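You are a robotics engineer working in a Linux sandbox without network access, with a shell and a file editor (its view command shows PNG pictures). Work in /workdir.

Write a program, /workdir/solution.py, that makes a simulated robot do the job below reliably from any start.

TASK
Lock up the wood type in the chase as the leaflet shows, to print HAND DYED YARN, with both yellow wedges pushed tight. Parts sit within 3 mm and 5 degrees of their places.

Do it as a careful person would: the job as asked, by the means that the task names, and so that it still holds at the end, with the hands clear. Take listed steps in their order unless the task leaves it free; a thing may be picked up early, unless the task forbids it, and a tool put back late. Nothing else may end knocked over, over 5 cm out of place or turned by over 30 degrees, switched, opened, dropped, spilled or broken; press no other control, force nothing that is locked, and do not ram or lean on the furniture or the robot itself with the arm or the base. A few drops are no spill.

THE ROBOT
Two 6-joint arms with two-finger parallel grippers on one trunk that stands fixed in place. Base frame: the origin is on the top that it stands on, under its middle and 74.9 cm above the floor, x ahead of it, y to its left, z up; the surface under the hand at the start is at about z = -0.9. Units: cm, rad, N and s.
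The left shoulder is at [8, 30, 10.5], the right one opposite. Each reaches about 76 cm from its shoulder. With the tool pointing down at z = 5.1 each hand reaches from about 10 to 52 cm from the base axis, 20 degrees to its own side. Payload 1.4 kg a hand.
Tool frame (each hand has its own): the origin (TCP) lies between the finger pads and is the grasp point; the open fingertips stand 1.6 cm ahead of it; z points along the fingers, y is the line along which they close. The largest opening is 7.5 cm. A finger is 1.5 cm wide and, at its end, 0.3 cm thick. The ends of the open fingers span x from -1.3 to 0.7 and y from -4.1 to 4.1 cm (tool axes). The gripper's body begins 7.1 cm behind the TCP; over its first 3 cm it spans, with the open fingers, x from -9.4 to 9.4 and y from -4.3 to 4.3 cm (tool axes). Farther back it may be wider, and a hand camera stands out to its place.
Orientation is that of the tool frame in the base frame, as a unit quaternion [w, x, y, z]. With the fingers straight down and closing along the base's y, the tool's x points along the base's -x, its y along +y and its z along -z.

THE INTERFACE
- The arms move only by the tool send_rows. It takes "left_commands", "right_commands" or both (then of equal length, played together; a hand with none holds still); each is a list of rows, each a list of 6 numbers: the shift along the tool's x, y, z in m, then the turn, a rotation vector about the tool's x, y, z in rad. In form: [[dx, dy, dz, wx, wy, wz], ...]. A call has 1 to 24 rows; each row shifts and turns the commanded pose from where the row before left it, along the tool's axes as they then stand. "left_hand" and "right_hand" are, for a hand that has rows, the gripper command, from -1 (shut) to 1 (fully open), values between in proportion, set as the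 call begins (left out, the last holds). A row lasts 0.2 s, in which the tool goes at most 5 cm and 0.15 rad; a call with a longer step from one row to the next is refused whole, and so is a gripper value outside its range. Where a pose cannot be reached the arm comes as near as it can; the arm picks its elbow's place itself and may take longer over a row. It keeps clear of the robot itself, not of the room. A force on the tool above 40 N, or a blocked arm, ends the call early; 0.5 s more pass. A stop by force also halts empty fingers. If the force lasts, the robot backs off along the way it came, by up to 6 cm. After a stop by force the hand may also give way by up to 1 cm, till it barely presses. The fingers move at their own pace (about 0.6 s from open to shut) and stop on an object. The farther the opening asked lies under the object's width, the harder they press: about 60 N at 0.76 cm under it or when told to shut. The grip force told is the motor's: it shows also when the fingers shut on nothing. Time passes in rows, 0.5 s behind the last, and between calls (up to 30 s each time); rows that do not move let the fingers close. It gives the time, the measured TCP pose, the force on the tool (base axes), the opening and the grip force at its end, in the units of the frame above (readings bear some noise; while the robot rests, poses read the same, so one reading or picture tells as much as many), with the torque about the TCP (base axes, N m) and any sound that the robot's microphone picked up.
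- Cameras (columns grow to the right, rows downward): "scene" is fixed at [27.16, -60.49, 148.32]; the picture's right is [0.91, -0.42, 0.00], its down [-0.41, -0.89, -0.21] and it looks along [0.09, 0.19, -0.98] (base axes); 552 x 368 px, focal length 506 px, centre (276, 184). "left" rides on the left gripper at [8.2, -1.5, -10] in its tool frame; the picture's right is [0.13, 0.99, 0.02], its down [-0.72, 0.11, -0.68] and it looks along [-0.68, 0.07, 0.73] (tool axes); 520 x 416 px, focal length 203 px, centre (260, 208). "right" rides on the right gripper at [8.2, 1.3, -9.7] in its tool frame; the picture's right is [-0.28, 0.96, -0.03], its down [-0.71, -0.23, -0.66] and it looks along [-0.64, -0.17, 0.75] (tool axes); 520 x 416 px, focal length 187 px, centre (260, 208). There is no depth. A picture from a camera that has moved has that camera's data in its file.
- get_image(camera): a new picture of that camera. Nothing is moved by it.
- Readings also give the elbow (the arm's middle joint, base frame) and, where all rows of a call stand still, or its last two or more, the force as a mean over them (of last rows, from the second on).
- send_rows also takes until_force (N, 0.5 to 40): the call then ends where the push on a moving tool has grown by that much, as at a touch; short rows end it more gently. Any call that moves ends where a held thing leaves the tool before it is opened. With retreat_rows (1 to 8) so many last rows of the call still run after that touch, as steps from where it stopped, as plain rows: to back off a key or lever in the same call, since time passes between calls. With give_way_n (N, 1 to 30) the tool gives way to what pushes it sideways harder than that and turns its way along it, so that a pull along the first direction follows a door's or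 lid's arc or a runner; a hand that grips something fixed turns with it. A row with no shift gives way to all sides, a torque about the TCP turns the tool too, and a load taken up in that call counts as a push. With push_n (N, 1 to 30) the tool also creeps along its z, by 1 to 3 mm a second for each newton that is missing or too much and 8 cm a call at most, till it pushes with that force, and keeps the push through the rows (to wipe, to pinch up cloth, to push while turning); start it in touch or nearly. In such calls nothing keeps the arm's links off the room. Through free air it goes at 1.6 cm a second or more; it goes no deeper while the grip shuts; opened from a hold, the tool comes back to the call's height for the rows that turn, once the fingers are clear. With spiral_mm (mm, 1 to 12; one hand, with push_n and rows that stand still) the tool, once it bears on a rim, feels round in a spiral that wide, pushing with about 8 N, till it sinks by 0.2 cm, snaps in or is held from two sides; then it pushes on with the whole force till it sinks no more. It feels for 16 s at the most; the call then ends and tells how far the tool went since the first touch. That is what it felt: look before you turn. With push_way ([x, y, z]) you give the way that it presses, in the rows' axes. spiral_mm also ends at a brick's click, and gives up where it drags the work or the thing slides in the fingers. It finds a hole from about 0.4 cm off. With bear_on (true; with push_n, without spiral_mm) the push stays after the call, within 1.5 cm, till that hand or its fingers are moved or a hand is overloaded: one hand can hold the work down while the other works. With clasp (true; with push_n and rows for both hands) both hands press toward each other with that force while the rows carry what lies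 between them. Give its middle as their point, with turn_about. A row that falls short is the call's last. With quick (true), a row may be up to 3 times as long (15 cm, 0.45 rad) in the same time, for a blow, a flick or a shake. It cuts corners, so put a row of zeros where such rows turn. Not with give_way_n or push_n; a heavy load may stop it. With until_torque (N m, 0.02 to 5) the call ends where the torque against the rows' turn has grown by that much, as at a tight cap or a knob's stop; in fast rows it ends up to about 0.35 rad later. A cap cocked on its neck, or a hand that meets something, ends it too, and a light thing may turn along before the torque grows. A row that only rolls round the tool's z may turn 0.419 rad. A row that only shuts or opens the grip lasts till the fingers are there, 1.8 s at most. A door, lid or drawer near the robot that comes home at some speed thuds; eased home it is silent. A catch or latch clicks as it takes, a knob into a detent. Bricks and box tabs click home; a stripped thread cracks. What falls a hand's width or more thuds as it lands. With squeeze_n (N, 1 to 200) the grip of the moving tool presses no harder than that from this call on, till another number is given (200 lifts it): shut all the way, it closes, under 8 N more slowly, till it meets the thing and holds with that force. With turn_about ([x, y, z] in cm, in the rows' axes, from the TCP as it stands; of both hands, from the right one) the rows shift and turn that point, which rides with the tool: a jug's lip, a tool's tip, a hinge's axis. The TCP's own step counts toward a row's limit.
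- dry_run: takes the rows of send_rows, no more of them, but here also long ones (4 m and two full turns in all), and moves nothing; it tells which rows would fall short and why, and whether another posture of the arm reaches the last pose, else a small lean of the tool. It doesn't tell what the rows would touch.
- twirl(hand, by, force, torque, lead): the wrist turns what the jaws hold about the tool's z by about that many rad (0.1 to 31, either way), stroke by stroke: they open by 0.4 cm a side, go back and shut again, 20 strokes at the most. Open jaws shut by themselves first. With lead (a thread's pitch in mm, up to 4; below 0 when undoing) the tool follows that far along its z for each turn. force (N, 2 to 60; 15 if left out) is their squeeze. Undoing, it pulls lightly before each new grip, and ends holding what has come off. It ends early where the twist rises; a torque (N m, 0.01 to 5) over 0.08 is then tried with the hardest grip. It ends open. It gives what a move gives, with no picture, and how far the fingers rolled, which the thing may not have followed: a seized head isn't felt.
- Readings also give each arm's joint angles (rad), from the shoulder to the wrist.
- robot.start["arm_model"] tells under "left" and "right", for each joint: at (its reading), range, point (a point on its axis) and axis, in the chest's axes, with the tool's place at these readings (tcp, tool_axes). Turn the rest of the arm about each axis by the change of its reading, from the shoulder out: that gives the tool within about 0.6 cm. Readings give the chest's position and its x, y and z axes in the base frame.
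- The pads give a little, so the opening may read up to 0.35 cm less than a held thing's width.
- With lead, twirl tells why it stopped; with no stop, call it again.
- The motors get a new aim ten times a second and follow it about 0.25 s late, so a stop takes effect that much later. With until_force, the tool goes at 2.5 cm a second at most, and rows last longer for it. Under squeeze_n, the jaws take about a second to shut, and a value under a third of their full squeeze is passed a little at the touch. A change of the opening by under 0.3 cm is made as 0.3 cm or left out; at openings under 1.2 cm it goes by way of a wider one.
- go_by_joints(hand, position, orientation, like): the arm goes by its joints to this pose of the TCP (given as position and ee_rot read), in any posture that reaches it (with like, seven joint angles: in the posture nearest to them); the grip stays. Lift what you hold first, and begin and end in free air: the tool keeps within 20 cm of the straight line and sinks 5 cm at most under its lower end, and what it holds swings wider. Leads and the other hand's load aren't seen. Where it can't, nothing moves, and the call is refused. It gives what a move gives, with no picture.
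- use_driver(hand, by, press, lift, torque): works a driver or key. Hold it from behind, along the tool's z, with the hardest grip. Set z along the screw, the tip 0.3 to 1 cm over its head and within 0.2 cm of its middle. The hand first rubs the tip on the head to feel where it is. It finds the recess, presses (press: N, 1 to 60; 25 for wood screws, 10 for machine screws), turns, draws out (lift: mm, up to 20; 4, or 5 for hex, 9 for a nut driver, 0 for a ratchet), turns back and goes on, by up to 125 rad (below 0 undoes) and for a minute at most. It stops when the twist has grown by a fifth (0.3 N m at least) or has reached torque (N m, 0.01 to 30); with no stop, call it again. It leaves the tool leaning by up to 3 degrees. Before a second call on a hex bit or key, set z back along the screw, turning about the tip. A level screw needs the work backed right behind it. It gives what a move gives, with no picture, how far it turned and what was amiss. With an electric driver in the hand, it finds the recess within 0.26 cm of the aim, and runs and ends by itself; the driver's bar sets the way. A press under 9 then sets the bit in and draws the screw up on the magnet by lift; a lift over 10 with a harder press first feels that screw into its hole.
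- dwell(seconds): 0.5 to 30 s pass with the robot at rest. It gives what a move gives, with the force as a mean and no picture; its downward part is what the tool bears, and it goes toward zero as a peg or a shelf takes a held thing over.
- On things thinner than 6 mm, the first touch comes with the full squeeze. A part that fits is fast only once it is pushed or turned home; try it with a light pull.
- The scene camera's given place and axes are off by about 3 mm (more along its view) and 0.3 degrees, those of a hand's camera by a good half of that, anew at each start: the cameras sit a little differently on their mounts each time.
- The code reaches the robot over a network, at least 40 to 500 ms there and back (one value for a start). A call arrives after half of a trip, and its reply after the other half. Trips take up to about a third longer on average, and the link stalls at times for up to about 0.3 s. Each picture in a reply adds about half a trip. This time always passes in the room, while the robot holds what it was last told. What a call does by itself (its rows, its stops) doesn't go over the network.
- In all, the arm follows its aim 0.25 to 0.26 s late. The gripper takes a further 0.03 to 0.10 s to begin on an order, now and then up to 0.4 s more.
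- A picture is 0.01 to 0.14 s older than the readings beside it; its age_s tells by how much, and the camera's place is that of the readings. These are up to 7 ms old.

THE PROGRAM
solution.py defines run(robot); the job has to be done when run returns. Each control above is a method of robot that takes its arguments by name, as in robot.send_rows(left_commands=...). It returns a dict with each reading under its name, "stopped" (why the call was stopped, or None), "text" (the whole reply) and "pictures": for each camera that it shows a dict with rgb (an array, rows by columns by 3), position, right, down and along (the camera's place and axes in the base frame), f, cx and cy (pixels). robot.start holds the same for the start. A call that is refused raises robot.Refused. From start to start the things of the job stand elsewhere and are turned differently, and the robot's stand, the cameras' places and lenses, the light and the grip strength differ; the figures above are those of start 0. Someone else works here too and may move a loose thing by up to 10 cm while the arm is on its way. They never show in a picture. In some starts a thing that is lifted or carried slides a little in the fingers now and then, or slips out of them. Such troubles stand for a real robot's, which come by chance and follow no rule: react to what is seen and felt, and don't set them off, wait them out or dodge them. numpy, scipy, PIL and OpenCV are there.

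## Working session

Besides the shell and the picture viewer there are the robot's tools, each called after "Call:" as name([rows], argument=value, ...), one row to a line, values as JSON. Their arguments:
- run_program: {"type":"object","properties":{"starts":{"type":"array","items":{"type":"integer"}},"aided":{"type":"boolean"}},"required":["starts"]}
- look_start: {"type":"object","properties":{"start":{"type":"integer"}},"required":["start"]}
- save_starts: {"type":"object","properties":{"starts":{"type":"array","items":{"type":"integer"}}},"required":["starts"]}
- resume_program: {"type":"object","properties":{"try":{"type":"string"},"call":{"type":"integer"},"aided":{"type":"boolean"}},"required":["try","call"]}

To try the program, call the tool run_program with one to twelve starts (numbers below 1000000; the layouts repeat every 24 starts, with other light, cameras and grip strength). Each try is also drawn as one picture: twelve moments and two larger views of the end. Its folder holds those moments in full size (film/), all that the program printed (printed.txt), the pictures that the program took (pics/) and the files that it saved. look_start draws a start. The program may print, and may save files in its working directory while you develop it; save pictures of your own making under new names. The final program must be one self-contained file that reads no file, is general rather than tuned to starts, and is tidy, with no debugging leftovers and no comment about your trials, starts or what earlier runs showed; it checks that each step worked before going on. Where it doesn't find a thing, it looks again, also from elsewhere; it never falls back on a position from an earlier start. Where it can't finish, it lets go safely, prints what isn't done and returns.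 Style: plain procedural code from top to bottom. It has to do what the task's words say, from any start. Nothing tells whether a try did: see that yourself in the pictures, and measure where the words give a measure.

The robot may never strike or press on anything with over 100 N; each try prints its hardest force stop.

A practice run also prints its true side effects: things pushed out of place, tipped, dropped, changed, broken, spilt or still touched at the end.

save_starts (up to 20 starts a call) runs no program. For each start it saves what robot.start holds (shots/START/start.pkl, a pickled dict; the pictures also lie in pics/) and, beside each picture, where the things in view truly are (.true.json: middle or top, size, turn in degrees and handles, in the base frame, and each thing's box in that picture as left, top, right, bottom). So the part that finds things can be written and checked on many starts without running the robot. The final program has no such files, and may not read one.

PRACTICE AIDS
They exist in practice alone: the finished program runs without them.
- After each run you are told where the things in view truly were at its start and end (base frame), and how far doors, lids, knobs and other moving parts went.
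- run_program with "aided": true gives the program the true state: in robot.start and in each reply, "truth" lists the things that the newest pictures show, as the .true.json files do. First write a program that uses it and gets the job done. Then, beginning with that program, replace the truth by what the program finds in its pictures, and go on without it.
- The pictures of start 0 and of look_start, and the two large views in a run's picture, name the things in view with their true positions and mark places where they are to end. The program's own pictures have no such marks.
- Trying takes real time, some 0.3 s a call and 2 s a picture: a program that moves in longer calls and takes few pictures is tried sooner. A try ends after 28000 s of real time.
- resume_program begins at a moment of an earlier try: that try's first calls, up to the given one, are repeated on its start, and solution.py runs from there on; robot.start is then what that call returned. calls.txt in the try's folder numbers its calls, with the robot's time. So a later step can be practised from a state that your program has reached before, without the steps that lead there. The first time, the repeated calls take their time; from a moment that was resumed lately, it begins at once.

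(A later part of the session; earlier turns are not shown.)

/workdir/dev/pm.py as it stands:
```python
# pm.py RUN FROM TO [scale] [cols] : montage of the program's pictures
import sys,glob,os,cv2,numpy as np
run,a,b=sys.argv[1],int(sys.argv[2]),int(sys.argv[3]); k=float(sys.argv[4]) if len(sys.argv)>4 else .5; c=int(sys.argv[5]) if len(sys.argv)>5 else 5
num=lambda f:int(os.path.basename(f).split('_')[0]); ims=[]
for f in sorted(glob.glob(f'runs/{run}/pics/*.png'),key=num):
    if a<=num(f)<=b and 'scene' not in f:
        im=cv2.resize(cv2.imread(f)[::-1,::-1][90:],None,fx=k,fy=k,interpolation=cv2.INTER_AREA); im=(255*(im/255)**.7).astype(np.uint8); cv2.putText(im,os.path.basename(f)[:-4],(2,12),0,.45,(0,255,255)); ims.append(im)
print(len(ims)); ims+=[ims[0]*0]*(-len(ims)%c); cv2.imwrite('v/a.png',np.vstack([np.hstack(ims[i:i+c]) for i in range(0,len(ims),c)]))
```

View /workdir/v/a.png

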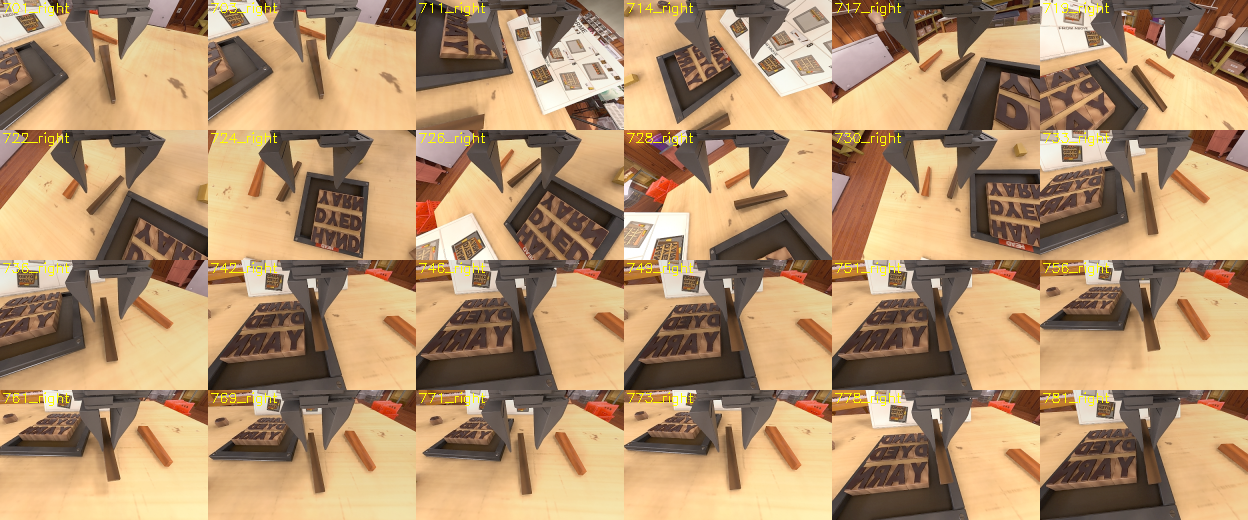

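```bash
cd /workdir && python dev/pm.py 053_start89 668 736 0.6 4; cat src/p8z_fallen.py
```

```text
21


# ---------------------------------------------------------------- parts that have fallen or do not sit flat

FACES = np.array([np.eye(4), spin(0, np.pi), *(spin(axis, side * np.pi / 2) for axis in (0, 1) for side in (1, -1))])
COMPASS = spin(2, np.arange(8) * np.pi / 4)[:, :3, 0].astype(np.float32)


def relief(middle, solids):
    """The heights of the table and the solids, a little shrunk, within 25 cm of a middle."""
    points = lattice(*[spread(25, 1 / GRAIN)] * 2, [job.x[LEVEL]])[:, [1, 0, 2]] + [*middle, 0]
    hits = [first_hits(solids, row + [0, 0, 6], row) for row in points.reshape(-1, 50 * GRAIN + 1, 3)]
    heights = cv2.erode(np.float32(job.x[LEVEL] + 6 - 6 * np.array(hits)), np.ones((3, 3)))
    return Record(corner=points[0, :2], heights=heights[..., None])


def skin(shape):
    """Points close together on a block's edges and along the middles of its faces."""
    across, up = np.transpose([(0, 0), (0.5, 0), (1, 0), (1, 0.5), (1, 1), (0.5, 1), (0, 1), (0, 0.5)])
    ends = [np.c_[a + np.outer(across, b - a), up * shape.top] for a, b in shape.outline[[[0, 3], [1, 2]]]]
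    return np.linspace(*ends, int(np.ptp(shape.outline[:, 0]) / 0.8) + 2, dtype=np.float32).reshape(-1, 3)


def footing(shape, frames, ground):
    """For a part in each frame: how far it floats above a relief, and how far it would be from balancing on it."""
    points = apply(np.float32(frames @ scaled(job.x[SIZE])), skin(shape))
    gaps = points[..., 2] - sample(ground.heights, (points[..., :2] - ground.corner) * GRAIN)[..., 0]
    least = gaps.min(1, keepdims=True)
    props = (points - points.mean(1, keepdims=True)) @ COMPASS.T - 5 * (gaps - least)[..., None]
    return least[:, 0], np.maximum(-props.max(1).min(1), 0)


def jostled(shape, frames, stray):
    """The frames shifted and turned at random about the part's middle, by about so many cm."""
    middle, half = shift(0, 0, shape.top / 2), np.ptp(shape.outline, axis=0) / 2
    scales = stray / np.array([1, 1, half.max(), 1, max(half[1], 1.2), max(half[0], 1.2)])
    changes = job.chance.normal(0, scales, (len(frames), 6)) * (job.chance.random((len(frames), 6)) < 0.6)
    return frames @ middle @ nudged(changes) @ inverse(middle)


def tumbled(shape, middle, stray, ground):
    """Random frames in which a part may have come to rest near a middle."""
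    count, chance = 3000, job.chance
    faces = chance.choice(FACES[:4 if shape.outline.max() > 4 else 6], count)
    extents = np.ptp(apply(faces, skin(shape)[::3]), axis=1)[:, :2]
    tilts = chance.uniform(-1, 1, (count, 2)) * np.minimum(2.6 / extents, 0.8) * (chance.random((count, 2)) < 0.55)
    frames = (shift(*chance.normal(middle, stray, (count, 2)).T) @ spin(2, chance.uniform(0, 2 * np.pi, count))
              @ spin(1, tilts[:, 0]) @ spin(0, tilts[:, 1]) @ faces @ shift(0, 0, -shape.top / 2))
    gaps, imbalance = footing(shape, frames, ground)
    return (shift(0, 0, -gaps) @ frames)[imbalance < 0.6]


def flips(shape):
    """The four ways round, in its own frame, in which a block takes up about the same room."""
    centre = shift(*shape.wires[:, 0].mean(0))
    return centre @ np.array([np.eye(4), *(spin(axis, np.pi) for axis in range(3))]) @ inverse(centre)


def dullness(kind, views, frames):
    """For a bright part in each frame: by how much what shows there is too dull for it."""
    core = apply(frames @ scaled(job.x[SIZE]), SHAPES[kind].face[::len(SHAPES[kind].face) // 8] * [1, 1, 0.6])
    values = np.hstack([sample(view.image, pixels(view, inverse(view.frame), core)) for view in views])
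    return (np.clip(-0.1 - values[..., :3] @ GLOW.get(kind, [0, 0, 0]), 0, 0.3) * values[..., 3]).mean(1)


def locate(kind, views, middle, stray):
    """The frame, however it is turned, in which a part best shows near a middle, and how clearly it does."""
    shape, solids = SHAPES[kind], all_solids()
    ground, depths = relief(middle, solids), [depth_map(view, solids) for view in views]

    def merits(frames, strict):
        wires = shape.all_wires if strict else shape.wires
        agree, count = sum(np.array(wire_scores(view, field, wires, frames @ scaled(job.x[SIZE])))
                           for view, field in zip(views, fields))
        gaps, imbalance = footing(shape, frames, ground)
        return ((agree - 0.12 * count) / (0.5 * len(views) * len(shape.wires)) - dullness(kind, views, frames)
                - (1 + strict) * (0.15 * np.maximum(abs(gaps) - 0.15, 0) + 0.05 * imbalance))

    fields = [wire_field(view, 1.6, depth) for view, depth in zip(views, depths)]
    batches = (tumbled(shape, middle, stray, ground) for _ in range(int(40 * stray)))
    frames = np.vstack([batch[np.argsort(-merits(batch, False))[:3]] for batch in batches if len(batch)])
    for round_, step in enumerate(np.geomspace(0.3, 0.04, 14)):
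        if round_ == 5:
            fields = [wire_field(view, 0.9, depth) for view, depth in zip(views, depths)]
            frames = (frames[:, None] @ flips(shape)).reshape(-1, 4, 4)
        tries = np.concatenate([frames, jostled(shape, np.tile(frames, (3000 // len(frames), 1, 1)), step)])
        scores = merits(tries, round_ >= 5).reshape(-1, len(frames))
        frames = tries.reshape(-1, len(frames), 4, 4)[scores.argmax(0), np.arange(len(frames))]
        frames = frames[np.argsort(-scores.max(0))[:int(0.6 * len(frames)) + 2]]
    return frames[0], scores.max()


def inked_way_round(shape, views, frame):
    """The frame of a letter's block, flipped so that its glyph is where the ink shows, or else out of sight."""
    if abs(frame[2, 2]) < 0.7:
        views = views + [look_closely(frame[:2, 3], side=side * frame[:3, 2] * [1, 1, 0]) for side in (1, -1)]
    frames, scores = frame @ flips(shape), np.zeros(4)
    for view in filter(None, views):
        for i, points in enumerate(apply(frames @ scaled(job.x[SIZE]), shape.face)):
            values, eye = sample(view.image, pixels(view, inverse(view.frame), points)), view.frame[:3, 3]
            shown = (values[:, 3] > 0.99) & (first_hits(all_solids(), points, eye) == 1)
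            if shown.mean() > 0.5:
                (light, both), (_, ink) = np.cov(values[shown, :3] @ BRIGHTNESS, shape.ink[shown])
                scores[i] += (max(unit(eye - points.mean(0)) @ frames[i, :3, 2], 0) ** 2
                              * (-both / np.sqrt(light * ink + 1e-4) - 0.42))
    note("ink", scores)
    return frames[scores.argmax()]


def place_thing(kind, frame):
    """Adds a part that lies in a frame. One that is not upright counts as a plain block with its top towards +x."""
    shape, axis = SHAPES[kind], abs(frame[2, :3]).argmax()
    if kind in ("strip", "wedge") and frame[2, 2] < 0:
        frame = frame @ flips(shape)[1]
    if frame[2, 2] < abs(frame[2, axis]):
        sizes = np.r_[np.ptp(shape.outline[:, 0]), (shape.outline[2:, 1] - shape.outline[:2, 1]).mean(), shape.top]
        up, top = np.eye(3)[axis] * np.sign(frame[2, axis]), np.eye(3)[2 if axis < 2 else sizes[:2].argmin()]
        turn = shift(*shape.outline.mean(0) * job.x[SIZE], shape.top / 2 * job.x[SIZE])
        turn[:3, :3] = np.transpose([top, np.cross(up, top), up])
        width, depth, height = sizes @ abs(turn[:3, :3])
        kind, frame = f"{kind} fallen on face {axis}", frame @ turn @ shift(0, 0, -height / 2 * job.x[SIZE])
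        SHAPES.setdefault(kind, block_shape(rectangle(width, depth), height, np.pi))
    thing = new_thing(kind, spot_of(frame), 0.15, 1)
    lay(thing, spot_of(frame))
    if abs(apply(inverse(thing_frame(thing)) @ frame, np.c_[thing.shape.outline, np.zeros(4)])[:, 2]).max() > 0.55:
        yaw, *tilts = Rotation.from_matrix(frame[:3, :3]).as_euler("ZXY")
        job.x[thing.slot], thing.seated = [*frame[:2, 3], yaw, frame[2, 3] - job.x[LEVEL], *tilts], False
    return thing


def find_fallen(kind, middle, stray):
    """Looks from several sides for a part that has fallen near a middle. True if it is found."""
    views = []
    for _ in range(4):
        views += filter(None, [look_closely(middle, views, 16)])
    keep_case(kind, views, middle, stray)  # dev
    frame, score = locate(kind, views, middle, stray) if views else (None, 0)
    note("score", kind, score)
    if score > 0.35:
        place_thing(kind, inked_way_round(SHAPES[kind], views, frame) if kind in LETTERS else frame)
        note("located", job.things[-1].kind, job.x[job.things[-1].slot], job.things[-1].seated, score)
    return score > 0.35


def inspect(thing):
    """Finds a part anew that seems to have shifted, or to overlap its neighbours, on which it may lie."""
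    spot = job.x[thing.slot[:3]]
    forget(thing)
    if not find_fallen(thing.kind, spot[:2], 1):
        lay(new_thing(thing.kind, spot, 0.15, 1), spot)


def is_perched(step):
    """Looks from several sides whether a stick that seems to be in its place has its end on the chase's wall."""
    shape, size, place, views = SHAPES[step.kind], job.x[SIZE], in_chase(step.spot), []
    for _ in range(3):
        views += filter(None, [look_closely((place @ shift(-6))[:2, 3], views)])
    if not views:
        return False
    half, solids = shape.outline.max() * size, all_solids(step.thing)
    wires = shape.wires[(shape.wires[:, 0, 0] < 0) & (shape.wires[:, 0, 2] > 0)]
    over, across, yaw = lattice(np.arange(-0.25, 3.5, 0.1), spread(0.28, 0.07), spread(0.01, 0.01)).T
    frames = (place @ shift(-over, across) @ spin(2, yaw) @ shift(half)
              @ spin(1, (over > 0.1) * (WALL_TOP - FLOOR) * size / (2 * half - over)) @ shift(-half) @ scaled(size))
    agree, count = sum(np.array(wire_scores(view, wire_field(view, 0.9, depth_map(view, solids)), wires, frames))
                       for view in views)
    note("perch", step.kind, np.array([(agree / (count + 3))[k].max() for k in (over < 0.1, over > 0.1)]))
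    return over[(agree / (count + 3)).argmax()] > 0.1


def lose(thing, stray):
    """Forgets a part, so that it is looked for again. It may have tumbled by about so many cm."""
    job.lost.append((upright_kind(thing), job.x[thing.slot[:2]], stray))
    forget(thing)


def find_lost():
    while job.lost:
        kind, middle, stray = job.lost.pop()
        if not (stray and find_fallen(kind, middle, stray) or search_for(kind, middle, 15, 5)):
            for offset in [0, *(9 * COMPASS[::2, :2])]:
                if find_fallen(kind, middle + offset, 4):
                    break


def quarter_turns(arm, thing, hold, frames, costs):
    """The cost and the frame for setting a fallen part down at one of the frames, if possible turned so that it
    tips upright. A long part would come to lie on a finger, so it is rolled over afterwards."""
    half_width, half_height = thing.shape.outline[:, 0].max() * job.x[SIZE], thing.shape.top / 2 * job.x[SIZE]
    plans, costs = [(np.inf, None)], costs + 0.4 * remoteness(frames[:, :3, 3])
    turns = [] if upright_kind(thing) in FAMILIES[1] else [(1.57, 0), (1.4, 0.3), (1.25, 1), (1.12, 2.5), (1.0, 5)]
    for angle, cost in [*turns, (0, 30)]:
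        turned = (shift(0, 0, half_width * np.sin(angle) + half_height * np.cos(angle))
                  @ spin(1, -angle) @ shift(0, 0, -half_height))
        if (turned @ hold)[2, 2] < -0.3 and len(frames):
            total = (cost + costs
                     + strain(arm, thing, shift(0, 0, 0.5) @ frames @ turned @ hold, grip_widths(thing, hold) + 0.5))
            plans.append((total.min(), frames[total.argmin()] @ turned))
    return min(plans, key=lambda plan: plan[0])


def plan_turn(thing):
    """Like plan_pick, for giving a fallen part a quarter turn."""
    yaw, tilt, along = lattice(np.arange(4) * np.pi / 2, spread(0.9, 0.15),
                               spread(1, 1) * 0.25 * thing.shape.outline.max()).T
    height = np.maximum(thing.shape.top / 2 * job.x[SIZE], 1.05 + 0.2 * abs(tilt))
    holds = shift(0, 0, height) @ spin(2, yaw) @ shift(along) @ DOWN @ spin(1, -tilt) @ shift(0, 0, -1.1)
    holds = holds[grip_widths(thing, holds) < 5.5]
    (frames, detours), plans = free_frames(thing), [(np.inf, None, None, np.inf)]
    for arm in job.arms:
        tools = thing_frame(thing) @ holds
        costs = (strain(arm, thing, tools, grip_widths(thing, holds) + 1.5)
                 + 2 * tried_before(tools) + 3 * abs(holds[:, 0, 1]))
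        for i in np.argsort(costs + 4 * holds[:, 0, 2])[:min(np.isfinite(costs).sum(), 12)]:
            plans.append((costs[i] + quarter_turns(arm, thing, holds[i], frames, detours)[0],
                          arm, holds[i], costs.min() - 3))
    return min(plans, key=lambda plan: plan[0])


def turn_up(thing):
    """Sets a held, fallen part down with a quarter turn."""
    cost, frame = quarter_turns(thing.holder, thing, hold_of(thing), *free_frames(thing))
    if np.isinf(cost):
        raise Trouble(f"there is nowhere to put the {upright_kind(thing)} down")
    note("turn", cost, frame[:3, 3], frame[2, 2])
    set_down(thing, lambda _: shift(0, 0, [0.7, 0.1]) @ frame, False)
    if frame[2, 2] < 0.9:
        lose(thing, 1.5)


def roll_over(thing):
    """Rolls a long, fallen part over one edge, with the shut fingers on its top. False if there is no room."""
    half, top = thing.shape.outline[:, 0].max() * job.x[SIZE], thing.shape.top * job.x[SIZE]
    sides = [np.pi] if "taper fallen on face 1" in thing.kind else [0, np.pi]
    side, yaw, lean, tilt, along = lattice(sides, [-np.pi / 2, np.pi / 2],
                                           [0, 0.15, 0.3], spread(0.6, 0.15), spread(3, 1.5)).T
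    edges, fingers = (spin(2, side) @ shift(half),
                      spin(1, lean) @ spin(0, tilt) @ spin(2, yaw) @ DOWN @ shift(0, 0, -1.6))
    strokes = edges @ shift([[-0.6], [2.6]], along, [[top], [top - 0.75]]) @ fingers
    room = room_around(apply(thing_frame(thing) @ edges, lattice([top], spread(7, 1), [1.2])), 0, [thing]).min(1)
    first, last = thing_frame(thing) @ strokes
    awkward = (np.interp(room, [0.3, 1.1], [3, 0], np.inf) + 3 * tilt ** 2
               + 0.2 * along ** 2 + job.chance.random(len(room)))
    costs = np.array([awkward + strain(arm, thing, first, 0) + strain(arm, thing, last, 0) for arm in job.arms])
    note("roll", costs.min())
    if costs.min() > 12:
        return False
    arm, stroke = job.arms[costs.min(1).argmin()], strokes[:, costs.min(0).argmin()]
    travel(arm, reachable(arm, shift(0, 0, 3) @ thing_frame(thing) @ stroke[0]), 0)
    for height in (1.5, 0.5):
        look(arm)
        descend(arm, shift(0, 0, height) @ thing_frame(thing) @ stroke[0], 0.15, np.inf)
    for tool, force in zip(thing_frame(thing) @ stroke, (3, 9 if top < 2 * half else 5)):
        glide(arm, tool, 0.25, force=(0, 0, -force))
    rise(arm, HOVER)
    lose(thing, 1.5 if "taper" in thing.kind else 0)
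    return True
```

View /workdir/v/a.png

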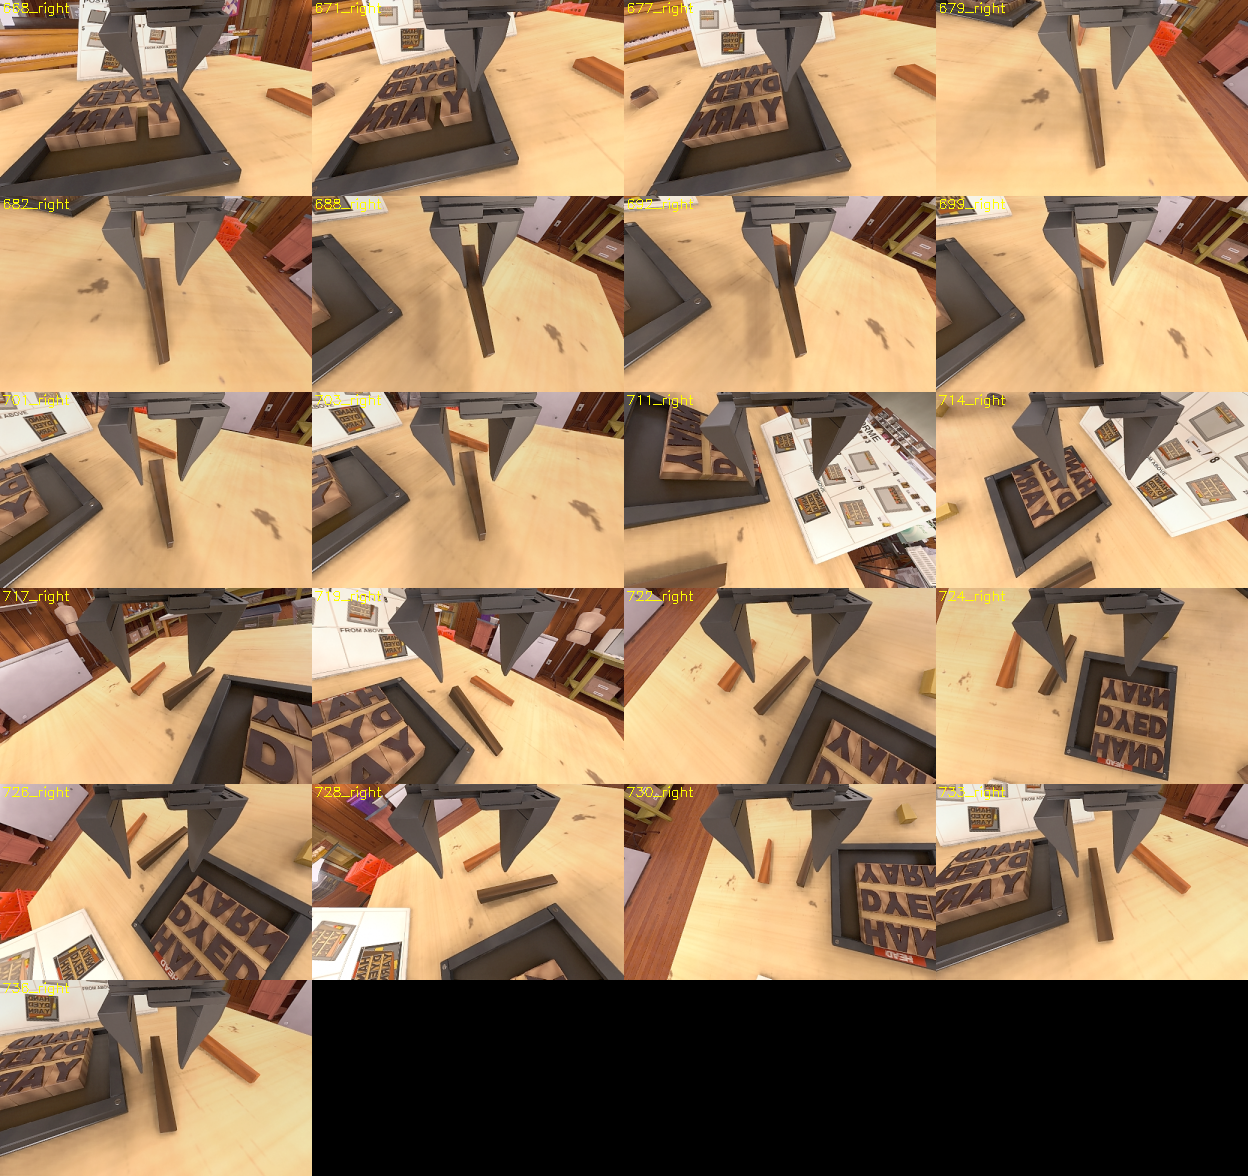

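```bash
cd /workdir && cat src/p8_carry.py
```

```text
# ---------------------------------------------------------------- planning how to carry a part

HOVER = 4.5


def in_chase(spot):
    """The frame on the chase's floor for a spot given in the chase, at nominal size."""
    size = job.x[SIZE]
    return thing_frame(job.chase) @ shift(0, 0, FLOOR * size) @ at_spot(np.multiply(spot, [size, size, 1]))


def forme():
    """The chase and what lies in it."""
    return [job.chase] + [thing for thing in job.things if thing.seated]


def grip_widths(thing, holds):
    """How wide a part is between the fingers. A hold is the tool's frame in the part's."""
    outline = thing.shape.outline * job.x[SIZE]
    across = np.interp(holds[..., 0, 3] - 0.3, outline[:2, 0], (outline[:1:-1] - outline[:2])[:, 1])
    return np.where(abs(holds[..., 0, 1]) > 0.7, np.ptp(outline[:, 0]), across)


def ways_to_hold(thing):
    """The holds for a part and how awkward each is."""
    outline = thing.shape.outline * job.x[SIZE]
    stick = thing.kind in FAMILIES[1]
    yaw, along, tilt, lean = lattice(np.arange(0, 6, np.pi if stick else np.pi / 2),
                                     spread(4, 1) * 0.22 * outline.max() if stick else [-0.6, -0.2, 0, 0.6],
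                                     np.arange(-4, 7) * 0.12, [0, 0.1, -0.1, 0.22, -0.22, 0.36, -0.36, 0.5, -0.5]).T
    spine = (outline[:2] + outline[:1:-1]) / 2
    axis = at_spot([*spine.mean(0), np.arctan2(*(spine[1] - spine[0])[::-1])])
    holds = axis @ spin(2, yaw) @ shift(along) @ spin(0, lean) @ DOWN @ spin(1, -tilt) @ shift(0, 0, -0.9)
    tips = 0.85 if thing.kind == "wedge" else 0.9 * job.x[SIZE] if "taper" in thing.kind else 0.6
    holds[:, 2, 3] += (tips + 0.65 * np.cos(tilt) * np.cos(lean) + 0.45 * abs(np.sin(tilt))
                       + abs(np.sin(lean)) * (grip_widths(thing, holds) / 2 + 0.4))
    costs = 3 * tilt ** 2 + 8 * abs(lean) + (0.06 if stick else 0.8) * along ** 2
    deep = (holds[:, 2, 3] + 1.5 * holds[:, 2, 2] + abs(np.sin(lean)) * grip_widths(thing, holds) / 2
            < thing.shape.top * job.x[SIZE] - 0.2)
    return holds[deep], costs[deep]


def strain(arm, thing, tools, gaps):
    """How awkward it is to bring the open fingers down round a part to each tool frame; infinite if impossible."""
    q = joints_for(arm, tools)
    costs = np.full(len(q), np.inf)
    gaps = np.round(np.broadcast_to(gaps, len(q)) * 5) / 5
    for gap in np.unique(gaps[slack(q) > 0.03]):
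        chosen = (slack(q) > 0.03) & (gaps == gap)
        above = reachable(arm, shift(0, 0, HOVER) @ tools[chosen])
        room = np.minimum(clearance(arm, q[chosen], gap, [thing]), clearance(arm, np.nan_to_num(above), gap, [thing]))
        costs[chosen] = np.interp(np.where(slack(above) > 0, room, -1),
                                  [-0.05, 0.1, 0.3, 0.55], [12, 6, 1.5, 0], np.inf)
    return costs + np.interp(slack(q), [0.03, 0.1, 0.25], [2, 0.5, 0])


def tried_before(tools):
    """An extra cost for tool frames like those at which something has gone wrong."""
    return sum(2 * np.exp(-abs((tools - failed) * [1, 1, 1, 0.3]).sum((1, 2)) / 2) for failed in job.failed)


def landing(step, thing, holds):
    """For each hold, the frames by which the part goes down near its place, with room for the fingers."""
    none = np.zeros(len(holds))
    if thing.kind == "wedge":
        wall = np.sign(wrap(step.spot[2], np.pi / 2))
        back = spin(2, none - wall * HALF_TAPER) @ shift(-6.2, -0.5 * wall) @ spin(2, wall * HALF_TAPER)
        moves = [shift(0, 0, 0.4) @ back, shift(0, 0, -0.15) @ back]
    elif "taper" in thing.kind:
        away = 1 if thing.kind == "dark taper" else -1
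        corner = shift(*thing.shape.outline[0 if away > 0 else 3] * job.x[SIZE])
        swung = corner @ spin(2, away * 1.05 / (holds[:, 0, 3] - corner[0, 3])) @ inverse(corner)
        moves = [shift(x, away * y, z) @ swung for x, y, z in
                 ((1.6, 0.6, 1.65), (1.6, -0.1, 1.65), (1.6, 0.05, 0.25), (-0.1, 0.1, 0.15), (0, 0.1, -0.15))]
    else:
        crosswise = abs(holds[:, 0, 1]) > 0.7
        moves = [shift(np.where(crosswise, 1.3, free), -np.where(crosswise, free, 1.3), z)
                 for free, z in ((1.4 if step.kind == "strip" else 0.55, 0.4), (-0.25, 0.15), (-0.15, -0.15))]
    return in_chase(step.spot) @ np.stack(moves, 1)


def ways_round(thing, holds):
    """The holds, and for a part that is the same both ways round, those with the part turned."""
    return spin(2, np.arange(0, 6, thing.shape.period))[:, None] @ holds


def placing_strain(arm, step, thing, holds):
    frames = landing(step, thing, holds)
    rest = frames[:, 2 if "taper" in thing.kind else 0]
    rest[:, 2, 3] = in_chase(step.spot)[2, 3]
    costs = strain(arm, thing, rest @ holds, grip_widths(thing, holds) + release_room(thing))
    suited = abs(holds[:, 2, 1]) < 0.17
    if thing.kind == "wedge":
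        suited &= abs(holds[:, 0, 1]) > 0.7
    if thing.kind in FAMILIES[1]:
        suited &= abs(holds[:, 0, 3] - 0.8 * ("taper" in thing.kind)) < (2.6 if "taper" in thing.kind else 3.6)
    return np.where(suited, costs, np.inf)


def release_room(thing):
    return 0.5 if "taper" in thing.kind else 0.8


def free_frames(thing):
    """Frames on the bare table, among the other things, at which a part can be put down, and their costs."""
    size = job.x[SIZE]
    corners = cv2.convexHull(np.float32(job.ground))
    spots = job.chance.uniform([*np.min(job.ground, 0), -np.pi], [*np.max(job.ground, 0), np.pi], (5000, 3))
    spots = spots[[cv2.pointPolygonTest(corners, spot[:2], True) > length(thing.shape.outline).max() - 2
                   for spot in spots]]
    frames = shift(0, 0, job.x[LEVEL]) @ at_spot(spots)
    rim = np.c_[thing.shape.edges[::3, :2] * size, np.full(len(thing.shape.edges[::3]), 1.6)]
    frames = frames[room_around(apply(frames, rim), 0, [thing]).min(1) > 1.55]
    aside = abs(spot_of(inverse(shape_frame(job.chase)) @ frames)[:, :2]) - OUTSIDE / 2
    frames = frames[aside.max(1) > 0][:350]
    detour = cdist(frames[:, :2, 3], [thing_frame(thing)[:2, 3], thing_frame(job.chase)[:2, 3]]).sum(1)
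    return frames, 0.03 * detour + 3 * sum(length(frames[:, :2, 3] - failed[:2, 3]) < 6 for failed in job.failed)


def best_of_each_way(holds, costs):
    """The cheapest hold for each way that the hand can face."""
    facing = np.round(np.arctan2(holds[:, 1, 1], holds[:, 0, 1]) / (np.pi / 2)) % 4
    best = [np.where(facing == way, costs, np.inf).argmin() for way in np.unique(facing[np.isfinite(costs)])]
    return [(holds[i], costs[i]) for i in best]


def onward_costs(step, thing, frames):
    """What it would cost to get a part into its place from each of the frames."""
    holds, awkward = ways_to_hold(thing)
    holds, awkward = holds[awkward < 1.2], awkward[awkward < 1.2]
    onward = 12 + 0.3 * length(frames[:, :2, 3] - job.x[job.chase.slot[:2]])
    for arm in job.arms:
        for hold, cost in best_of_each_way(holds, awkward + placing_strain(arm, step, thing, holds)):
            for turned in ways_round(thing, hold)[:, 0]:
                onward = np.minimum(onward, cost + strain(arm, thing, frames @ turned, grip_widths(thing, hold) + 1.5))
    return onward


def plan_pick(step, thing):
    """The cost, arm and hold for taking a part to its place, or first to where it is easier to take, and how
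    awkward its easiest grip is."""
    holds, awkward = ways_to_hold(thing)
    picks, plans = [], []
    for arm in job.arms:
        costs = awkward + strain(arm, thing, thing_frame(thing) @ holds, grip_widths(thing, holds) + 1.5)
        costs += 2 * tried_before(thing_frame(thing) @ holds)
        picks += [(arm, hold, cost) for hold, cost in best_of_each_way(holds, costs) if cost < 9]
        fair = np.flatnonzero(costs < 9)
        for turned in ways_round(thing, holds[fair]) if len(fair) else []:
            total = (costs[fair] + 0.7 * awkward[fair] + placing_strain(arm, step, thing, turned)
                     + 0.3 * (not arm.at_work))
            plans.append((total.min(), arm, holds[fair[total.argmin()]]))
    if all(cost > 4.5 for cost, _, _ in plans):
        frames, costs = free_frames(thing)
        costs = costs + onward_costs(step, thing, frames)
        for arm, hold, cost in picks:
            total = cost + 2 + costs + strain(arm, thing, frames @ hold, grip_widths(thing, hold) + 1.5)
            plans.append((total.min(initial=np.inf), arm, hold))
    easiest = min((cost for _, _, cost in picks), default=np.inf)
    return *min(plans, key=lambda plan: plan[0], default=(np.inf, None, None)), easiest


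# ---------------------------------------------------------------- taking up and setting down

def hold_of(thing):
    return inverse(thing_frame(thing)) @ tool_frame(thing.holder)


def planning_hold(thing):
    """The hold of a held part, raised if the fingers seem to reach nearly to its foot, which cannot be helped."""
    tips = apply(hold_of(thing), SHUT_BALLS[:, :3] + np.sign(SHUT_BALLS[:, :3]) * [0, thing.holder.gap / 2 + 0.75, 0])
    return shift(0, 0, max(0.4 - (tips[:, 2] - SHUT_BALLS[:, 3]).min(), 0)) @ hold_of(thing)


def rise(arm, height):
    glide(arm, shift(0, 0, height) @ tool_frame(arm), 1.0, within=np.inf)


def descend(arm, tool, within=None, short=0.45):
    """Goes down to a tool frame; something is amiss if the tool stops more than short above it."""
    left = glide(arm, tool, 0.7 if within else 0.4, within)
    note("descend", left)
    if left[2] < -short:
        job.failed.append(tool)
        raise Trouble("something is in the way down")


def take_up(arm, thing, hold):
    width, planned = grip_widths(thing, hold), thing_frame(thing) @ hold
    gaps = np.minimum(width + np.array([3, 2.2, 1.5]), 7.4)
    costs = strain(arm, thing, np.array([planned] * 3), gaps + [0.8, 0.6, 0]) + [0, 0.2, 0.6]
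    travel(arm, reachable(arm, shift(0, 0, HOVER) @ planned), gaps[costs.argmin()])
    for height in (2.2, 0):
        view = look(arm)
        if height and thing.seen < job.looks - 1:
            job.failed.append(planned)
            thing.misses = 9
            raise Trouble(f"the {thing.kind} is not where it was")
        if height and thing.kind in LETTERS and not thing.certain and contradicts(read_letter(thing, [view]), thing):
            read_again(thing)
            raise Trouble(f"the {thing.kind} looks like another letter")
        tool = thing_frame(thing) @ hold
        if length((tool - planned)[:3, 3]) > 1.2 or length((tool - planned)[:3, 1]) > 0.2:
            raise Trouble(f"the {thing.kind} has moved")
        descend(arm, shift(0, 0, height) @ tool, 0.2)
    send(arm, [arm.aim] * 5, 0, squeeze_n=35)
    note("grip", thing.kind, float(width), arm.gap)
    lean, height = abs(hold[2, 1]), thing.shape.top * job.x[SIZE]
    on_other_face = upright_kind(thing) == "strip" and lean < 0.25 and -0.26 < arm.gap - height < 0.1 + lean
    if not (on_other_face or -0.55 < arm.gap - width < 0.35 + 2 * lean):
        job.failed.append(planned)
        thing.empty_grips += arm.gap < 0.4
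        set_gap(arm, max(arm.gap, width) + 1)
        loosen(thing, 0.7, 0.2)
        raise Trouble(f"the fingers have missed the {thing.kind}")
    reached = inverse(thing_frame(thing)) @ tool_frame(arm)
    closing = unit(hold[:3, 1] * [1, 1, 0])
    settled = hold @ spin(1, np.arcsin(hold[:3, 0] @ reached[:3, 2]))
    settled[:3, 3] = reached[:3, 3] - closing * (closing @ (reached - hold)[:3, 3])
    arm.held, thing.holder, thing.grip = thing, arm, inverse(settled)
    if on_other_face:
        thing.kind, thing.grip = STRIP_ON_SIDE if thing.kind == "strip" else "strip", thing.grip @ spin(2, np.pi / 2)
        thing.shape = SHAPES[thing.kind]
    job.x[thing.slot] = 0
    reset_doubt(thing, np.zeros(6))
    rise(arm, HOVER)


def lay(thing, spot):
    """Counts a part as lying at a spot, on the table or seated on the chase's floor."""
    thing.seated = (abs(spot_of(inverse(shape_frame(job.chase)) @ at_spot(spot))[:2]) < INSIDE / 2).all()
    job.x[thing.slot] = [*spot, FLOOR * job.x[SIZE] * thing.seated, 0, 0]
    thing.shape = DARK_IN_CHASE if thing.seated and thing.kind == "dark taper" else SHAPES[thing.kind]


def let_go(thing):
    lay(thing, spot_of(thing_frame(thing)))
    reset_doubt(thing, [0.3, 0.3, 0.3 / length(thing.shape.outline).max(), 0, 0, 0])
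    thing.holder.held = thing.holder = None


def set_down(thing, way_down, in_place):
    """Sets a held part down, by its place or on the table. way_down gives the part's frames for a hold."""
    arm = thing.holder

    def tools(height=None):
        frames = way_down(hold_of(thing))
        if height is not None:
            frames[:, 2, 3] = frames[-1, 2, 3] + height
        return frames @ hold_of(thing)

    travel(arm, reachable(arm, tools(HOVER)[0]))
    clarity = 0
    for _ in range(2):
        clarity = max(clarity, check_hold(look(arm), thing))
        descend(arm, tools(2.9)[0], 0.15)
    if in_place and clarity < 0.29 and thing.poor_holds < 2:
        thing.poor_holds += 1
        raise Trouble(f"the {thing.kind} sits badly in the fingers")
    if in_place and max(other.seen for other in forme()) < job.looks - 2:
        job.chase.misses = 9
        raise Trouble("the chase does not show")
    first, *rest = tools()
    descend(arm, first, 0.2 if in_place else None, 0.45 if in_place else 1.6)
    for tool in rest:
        descend(arm, tool, None, 0.75 if in_place else 2.2)
    send(arm, [arm.q] * 2)
    turned = thing_frame(thing)[2, 2] < 0.8
    set_gap(arm, max(arm.gap, grip_widths(thing, hold_of(thing)))
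            + (release_room(thing) if in_place else 0.6 if turned else 1.5))
    let_go(thing)
    if turned:
        glide(arm, shift(*(-2.5 * tool_frame(arm)[:2, 2]), 0.4) @ tool_frame(arm), 0.5)
    rise(arm, HOVER)


def deliver(step, thing):
    """Sets a held part down by its place if this hold allows it, or else where a better hold can be had."""
    arm = thing.holder
    holds = ways_round(thing, planning_hold(thing))[:, 0]
    direct = placing_strain(arm, step, thing, holds) + (np.inf if step.landings > 1 else 0)
    note("deliver", direct)
    if direct.min() > 4:
        frames, costs = free_frames(thing)
        costs = costs + onward_costs(step, thing, frames) + strain(arm, thing, frames @ holds[0], arm.gap + 1.5)
        if costs.min(initial=np.inf) + 2 * step.fetches - 2 < direct.min():
            note("relay", spot_of(frames[costs.argmin()]), costs.min())
            set_down(thing, lambda _: shift(0, 0, [0.5, -0.15]) @ frames[costs.argmin()], False)
            return
    if np.isinf(direct.min()):
        raise Trouble(f"there is nowhere to put the {thing.kind} down")
    step.landings += 1
    turn = spin(2, np.pi * direct.argmin())
    set_down(thing, lambda hold: landing(step, thing, turn @ hold[None])[0] @ turn, True)


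SHUT_CORNERS = np.vstack([lattice([-0.45, 0.7], [-0.28, 0.28], [1.55]), lattice([-3.1, 0.7], [-0.9, 0.9], [-1.7])])


def easy_ground():
    """The points on the table at which an arm can work at ease."""
    reach, bearing = lattice(np.arange(23, 60, 1.5), spread(2.3, 0.035)).T
    points = []
    for arm in job.arms:
        tools = (shift(*arm.base[:2, 3], job.x[LEVEL] + 3) @ spin(2, bearing) @ shift(reach)
                 @ spin(1, np.interp(reach, [42, 60], [0, -0.7])) @ DOWN)
        q = np.nan_to_num(joints_for(arm, tools))
        room = np.min([distance_to(planes, tools[:, :3, 3]) for planes in job.fixtures], 0)
        points.append(tools[(room > 8) & (slack(q) > 0) & (clearance(arm, q, 5, job.things) > 0.6), :2, 3])
    return KDTree(np.vstack(points))


def remoteness(points):
    """How far points on the table are from the easy ground."""
    return np.maximum(job.easy.query(points[:, :2])[0] - 1, 0)


def hook_costs(arm, thing, choices):
    """For each choice of how to hook the shut fingers over a part's top edge: the cost, tool frame and move."""
    around, beyond, slant, far, yaw, lean, roll = choices.T
    frame, top, rows = thing_frame(thing), thing.shape.top * job.x[SIZE], np.arange(len(choices))
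    outline, side, share = footprint(thing.kind, spot_of(frame)), around.astype(int), around % 1
    edges, inward = (np.roll(outline, -1, 0) - outline)[side], np.arctan2(*-outward(outline)[side].T[::-1])
    hooks = shift(*(outline[side] + edges * share[:, None]).T, frame[2, 3] + top) @ spin(2, inward)
    out, ways, walls = (frame - arm.base)[:2, 3], spin(2, inward + slant)[:, :3, 0], prism(outline, 0, 1)[:4]
    tools = spin(2, np.arctan2(out[1], out[0]) + yaw - inward) @ spin(1, -lean) @ spin(2, roll) @ DOWN
    corners = apply(tools, SHUT_CORNERS)
    inside = corners[..., :1] - corners[rows, corners[..., 2].argmin(1), None, :1] - beyond[:, None, None]
    tip, other = lattice(range(4), range(8)).astype(int).T
    rises = (corners[:, other] - corners[:, tip]) / np.maximum(inside[:, other] - inside[:, tip], 1e-3)
    crossings = corners[:, tip] - rises * inside[:, tip]
    lowest = rows, np.where((inside[:, tip] < 0) & (inside[:, other] > 0), crossings, 99)[..., 2].argmin(1)
    tools, slope, moves = hooks @ shift(*-crossings[lowest].T) @ tools, rises[lowest][:, 2], ways * far[:, None]
    stance = (-(hooks[:, :, 3] @ walls.T - 0.01) / np.maximum(ways @ walls[:, :3].T, 1e-6)).min(1) / top
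    # If the fingers slide along the edge, the part goes nearly square to it.
    slides = spin(2, inward + np.clip(slant, -0.15, 0.15))[:, :3, 0] * (far * np.cos(slant))[:, None]
    gain = remoteness(frame[None, :3, 3]) - np.maximum(*(remoteness(frame[:3, 3] + gone) for gone in (moves, slides)))
    costs = (np.interp(stance, [0.6, 1, 1.3], [6, 1, 0], np.inf) + np.interp(beyond, [0.3, 0.9], [2, 0])
             + np.interp(length(edges) * (0.5 - abs(share - 0.5)), [0.3, 0.6, 1.2], [4, 1, 0], np.inf)
             + np.interp(slope * np.cos(slant), [0.1, 0.25, 0.4], [5, 1, 0], np.inf) + tried_before(tools)
             + np.interp(slope, [0.55, 1], [0, 4], None, np.inf) + np.interp(gain, [-6, 0, 2, 6], [20, 6, 2.5, 0]))
    q = joints_for(arm, tools)
    upper_arm = apply(links(arm, np.nan_to_num(q))[0], LINK_BALLS[0][:, :3])
    costs += 10 * np.maximum(LINK_BALLS[0][:, 3] - distance_to(job.fixtures[0], upper_arm), 0).max(1)
    return np.where(slack(q) > 0.03, costs, np.inf), tools, moves


def plan_drag(thing):
    """For a part that is hard to grip where it lies: the cost, the arm, the frame of its fingers hooked over
    the part, and the move that makes the part easier to take."""
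    low, high = np.array([[0, 0.3, -1.1, 2, -1.1, 0, -2.4], [3.999, 1.2, 1.1, 6, 1.1, 1.3, 2.4]])
    rim = apply(thing_frame(thing), load_balls(thing)[:, :3]) + [0, 0, 0.8]
    plans = []
    for arm in job.arms:
        choices = job.chance.uniform(low, high, (30000, 7))
        for stray in (0.12, 0.06, 0.03, 0):
            costs, tools, moves = hook_costs(arm, thing, choices)
            fair = np.argsort(costs)[:1500]
            costs, tools, moves = costs[fair], tools[fair], moves[fair]
            room = room_around(rim + np.linspace(moves / 4, moves, 4)[:, :, None], 0.4, [thing]).min(2)
            costs += (np.interp(room.min(0), [-1, 0, 0.8], [12, 1.5, 0]) + np.interp(room[-1], [0, 2], [1.5, 0])
                      + strain(arm, thing, tools, 0) + strain(arm, thing, shift(*moves.T) @ tools, 0))
            plans.append((costs.min(), arm, tools[costs.argmin()], moves[costs.argmin()]))
            best = choices[fair[np.argsort(costs)[:40]]]
            choices = np.clip(job.chance.normal(np.tile(best, (100, 1)), stray * (high - low)), low, high)
        note("drag plan", arm.name, costs.min(), best[0]) if np.isfinite(costs.min()) else 0
    return min(plans, key=lambda plan: plan[0])


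def drag(arm, tool, move, thing):
    """Draws a part over the table by its top edge."""
    hooked = inverse(thing_frame(thing)) @ tool
    travel(arm, reachable(arm, shift(0, 0, 3) @ tool), 0)
    for height in (1.5, 0.5):
        look(arm)
        if thing.seen < job.looks - 2:
            thing.misses = 9
            raise Trouble(f"the {thing.kind} does not show")
        if length((thing_frame(thing) @ hooked - tool)[:3, 3]) > 1.5:
            raise Trouble(f"the {thing.kind} has moved")
        tool = thing_frame(thing) @ hooked
        descend(arm, shift(0, 0, height) @ tool, 0.2, np.inf)
    job.failed.append(tool)
    glide(arm, tool, 0.3, force=(0, 0, -1.5))
    lever = complex(*(apply(tool, TIP)[0, :2] - job.x[thing.slot[:2]]))
    loosen(thing, 1.5, 0.3)
    glide(arm, shift(*move) @ tool, 0.5, force=(0, 0, -1.5))
    note("dragged")
    pull = 0.85 * complex(*move[:2])
    turn = (lever.conjugate() * pull).imag / (abs(lever) ** 2 + 20)
    pull += lever * (1 - np.exp(1j * turn))
    job.x[thing.slot[:3]] += pull.real, pull.imag, turn
    rise(arm, HOVER)
    check_on(arm, thing)
```

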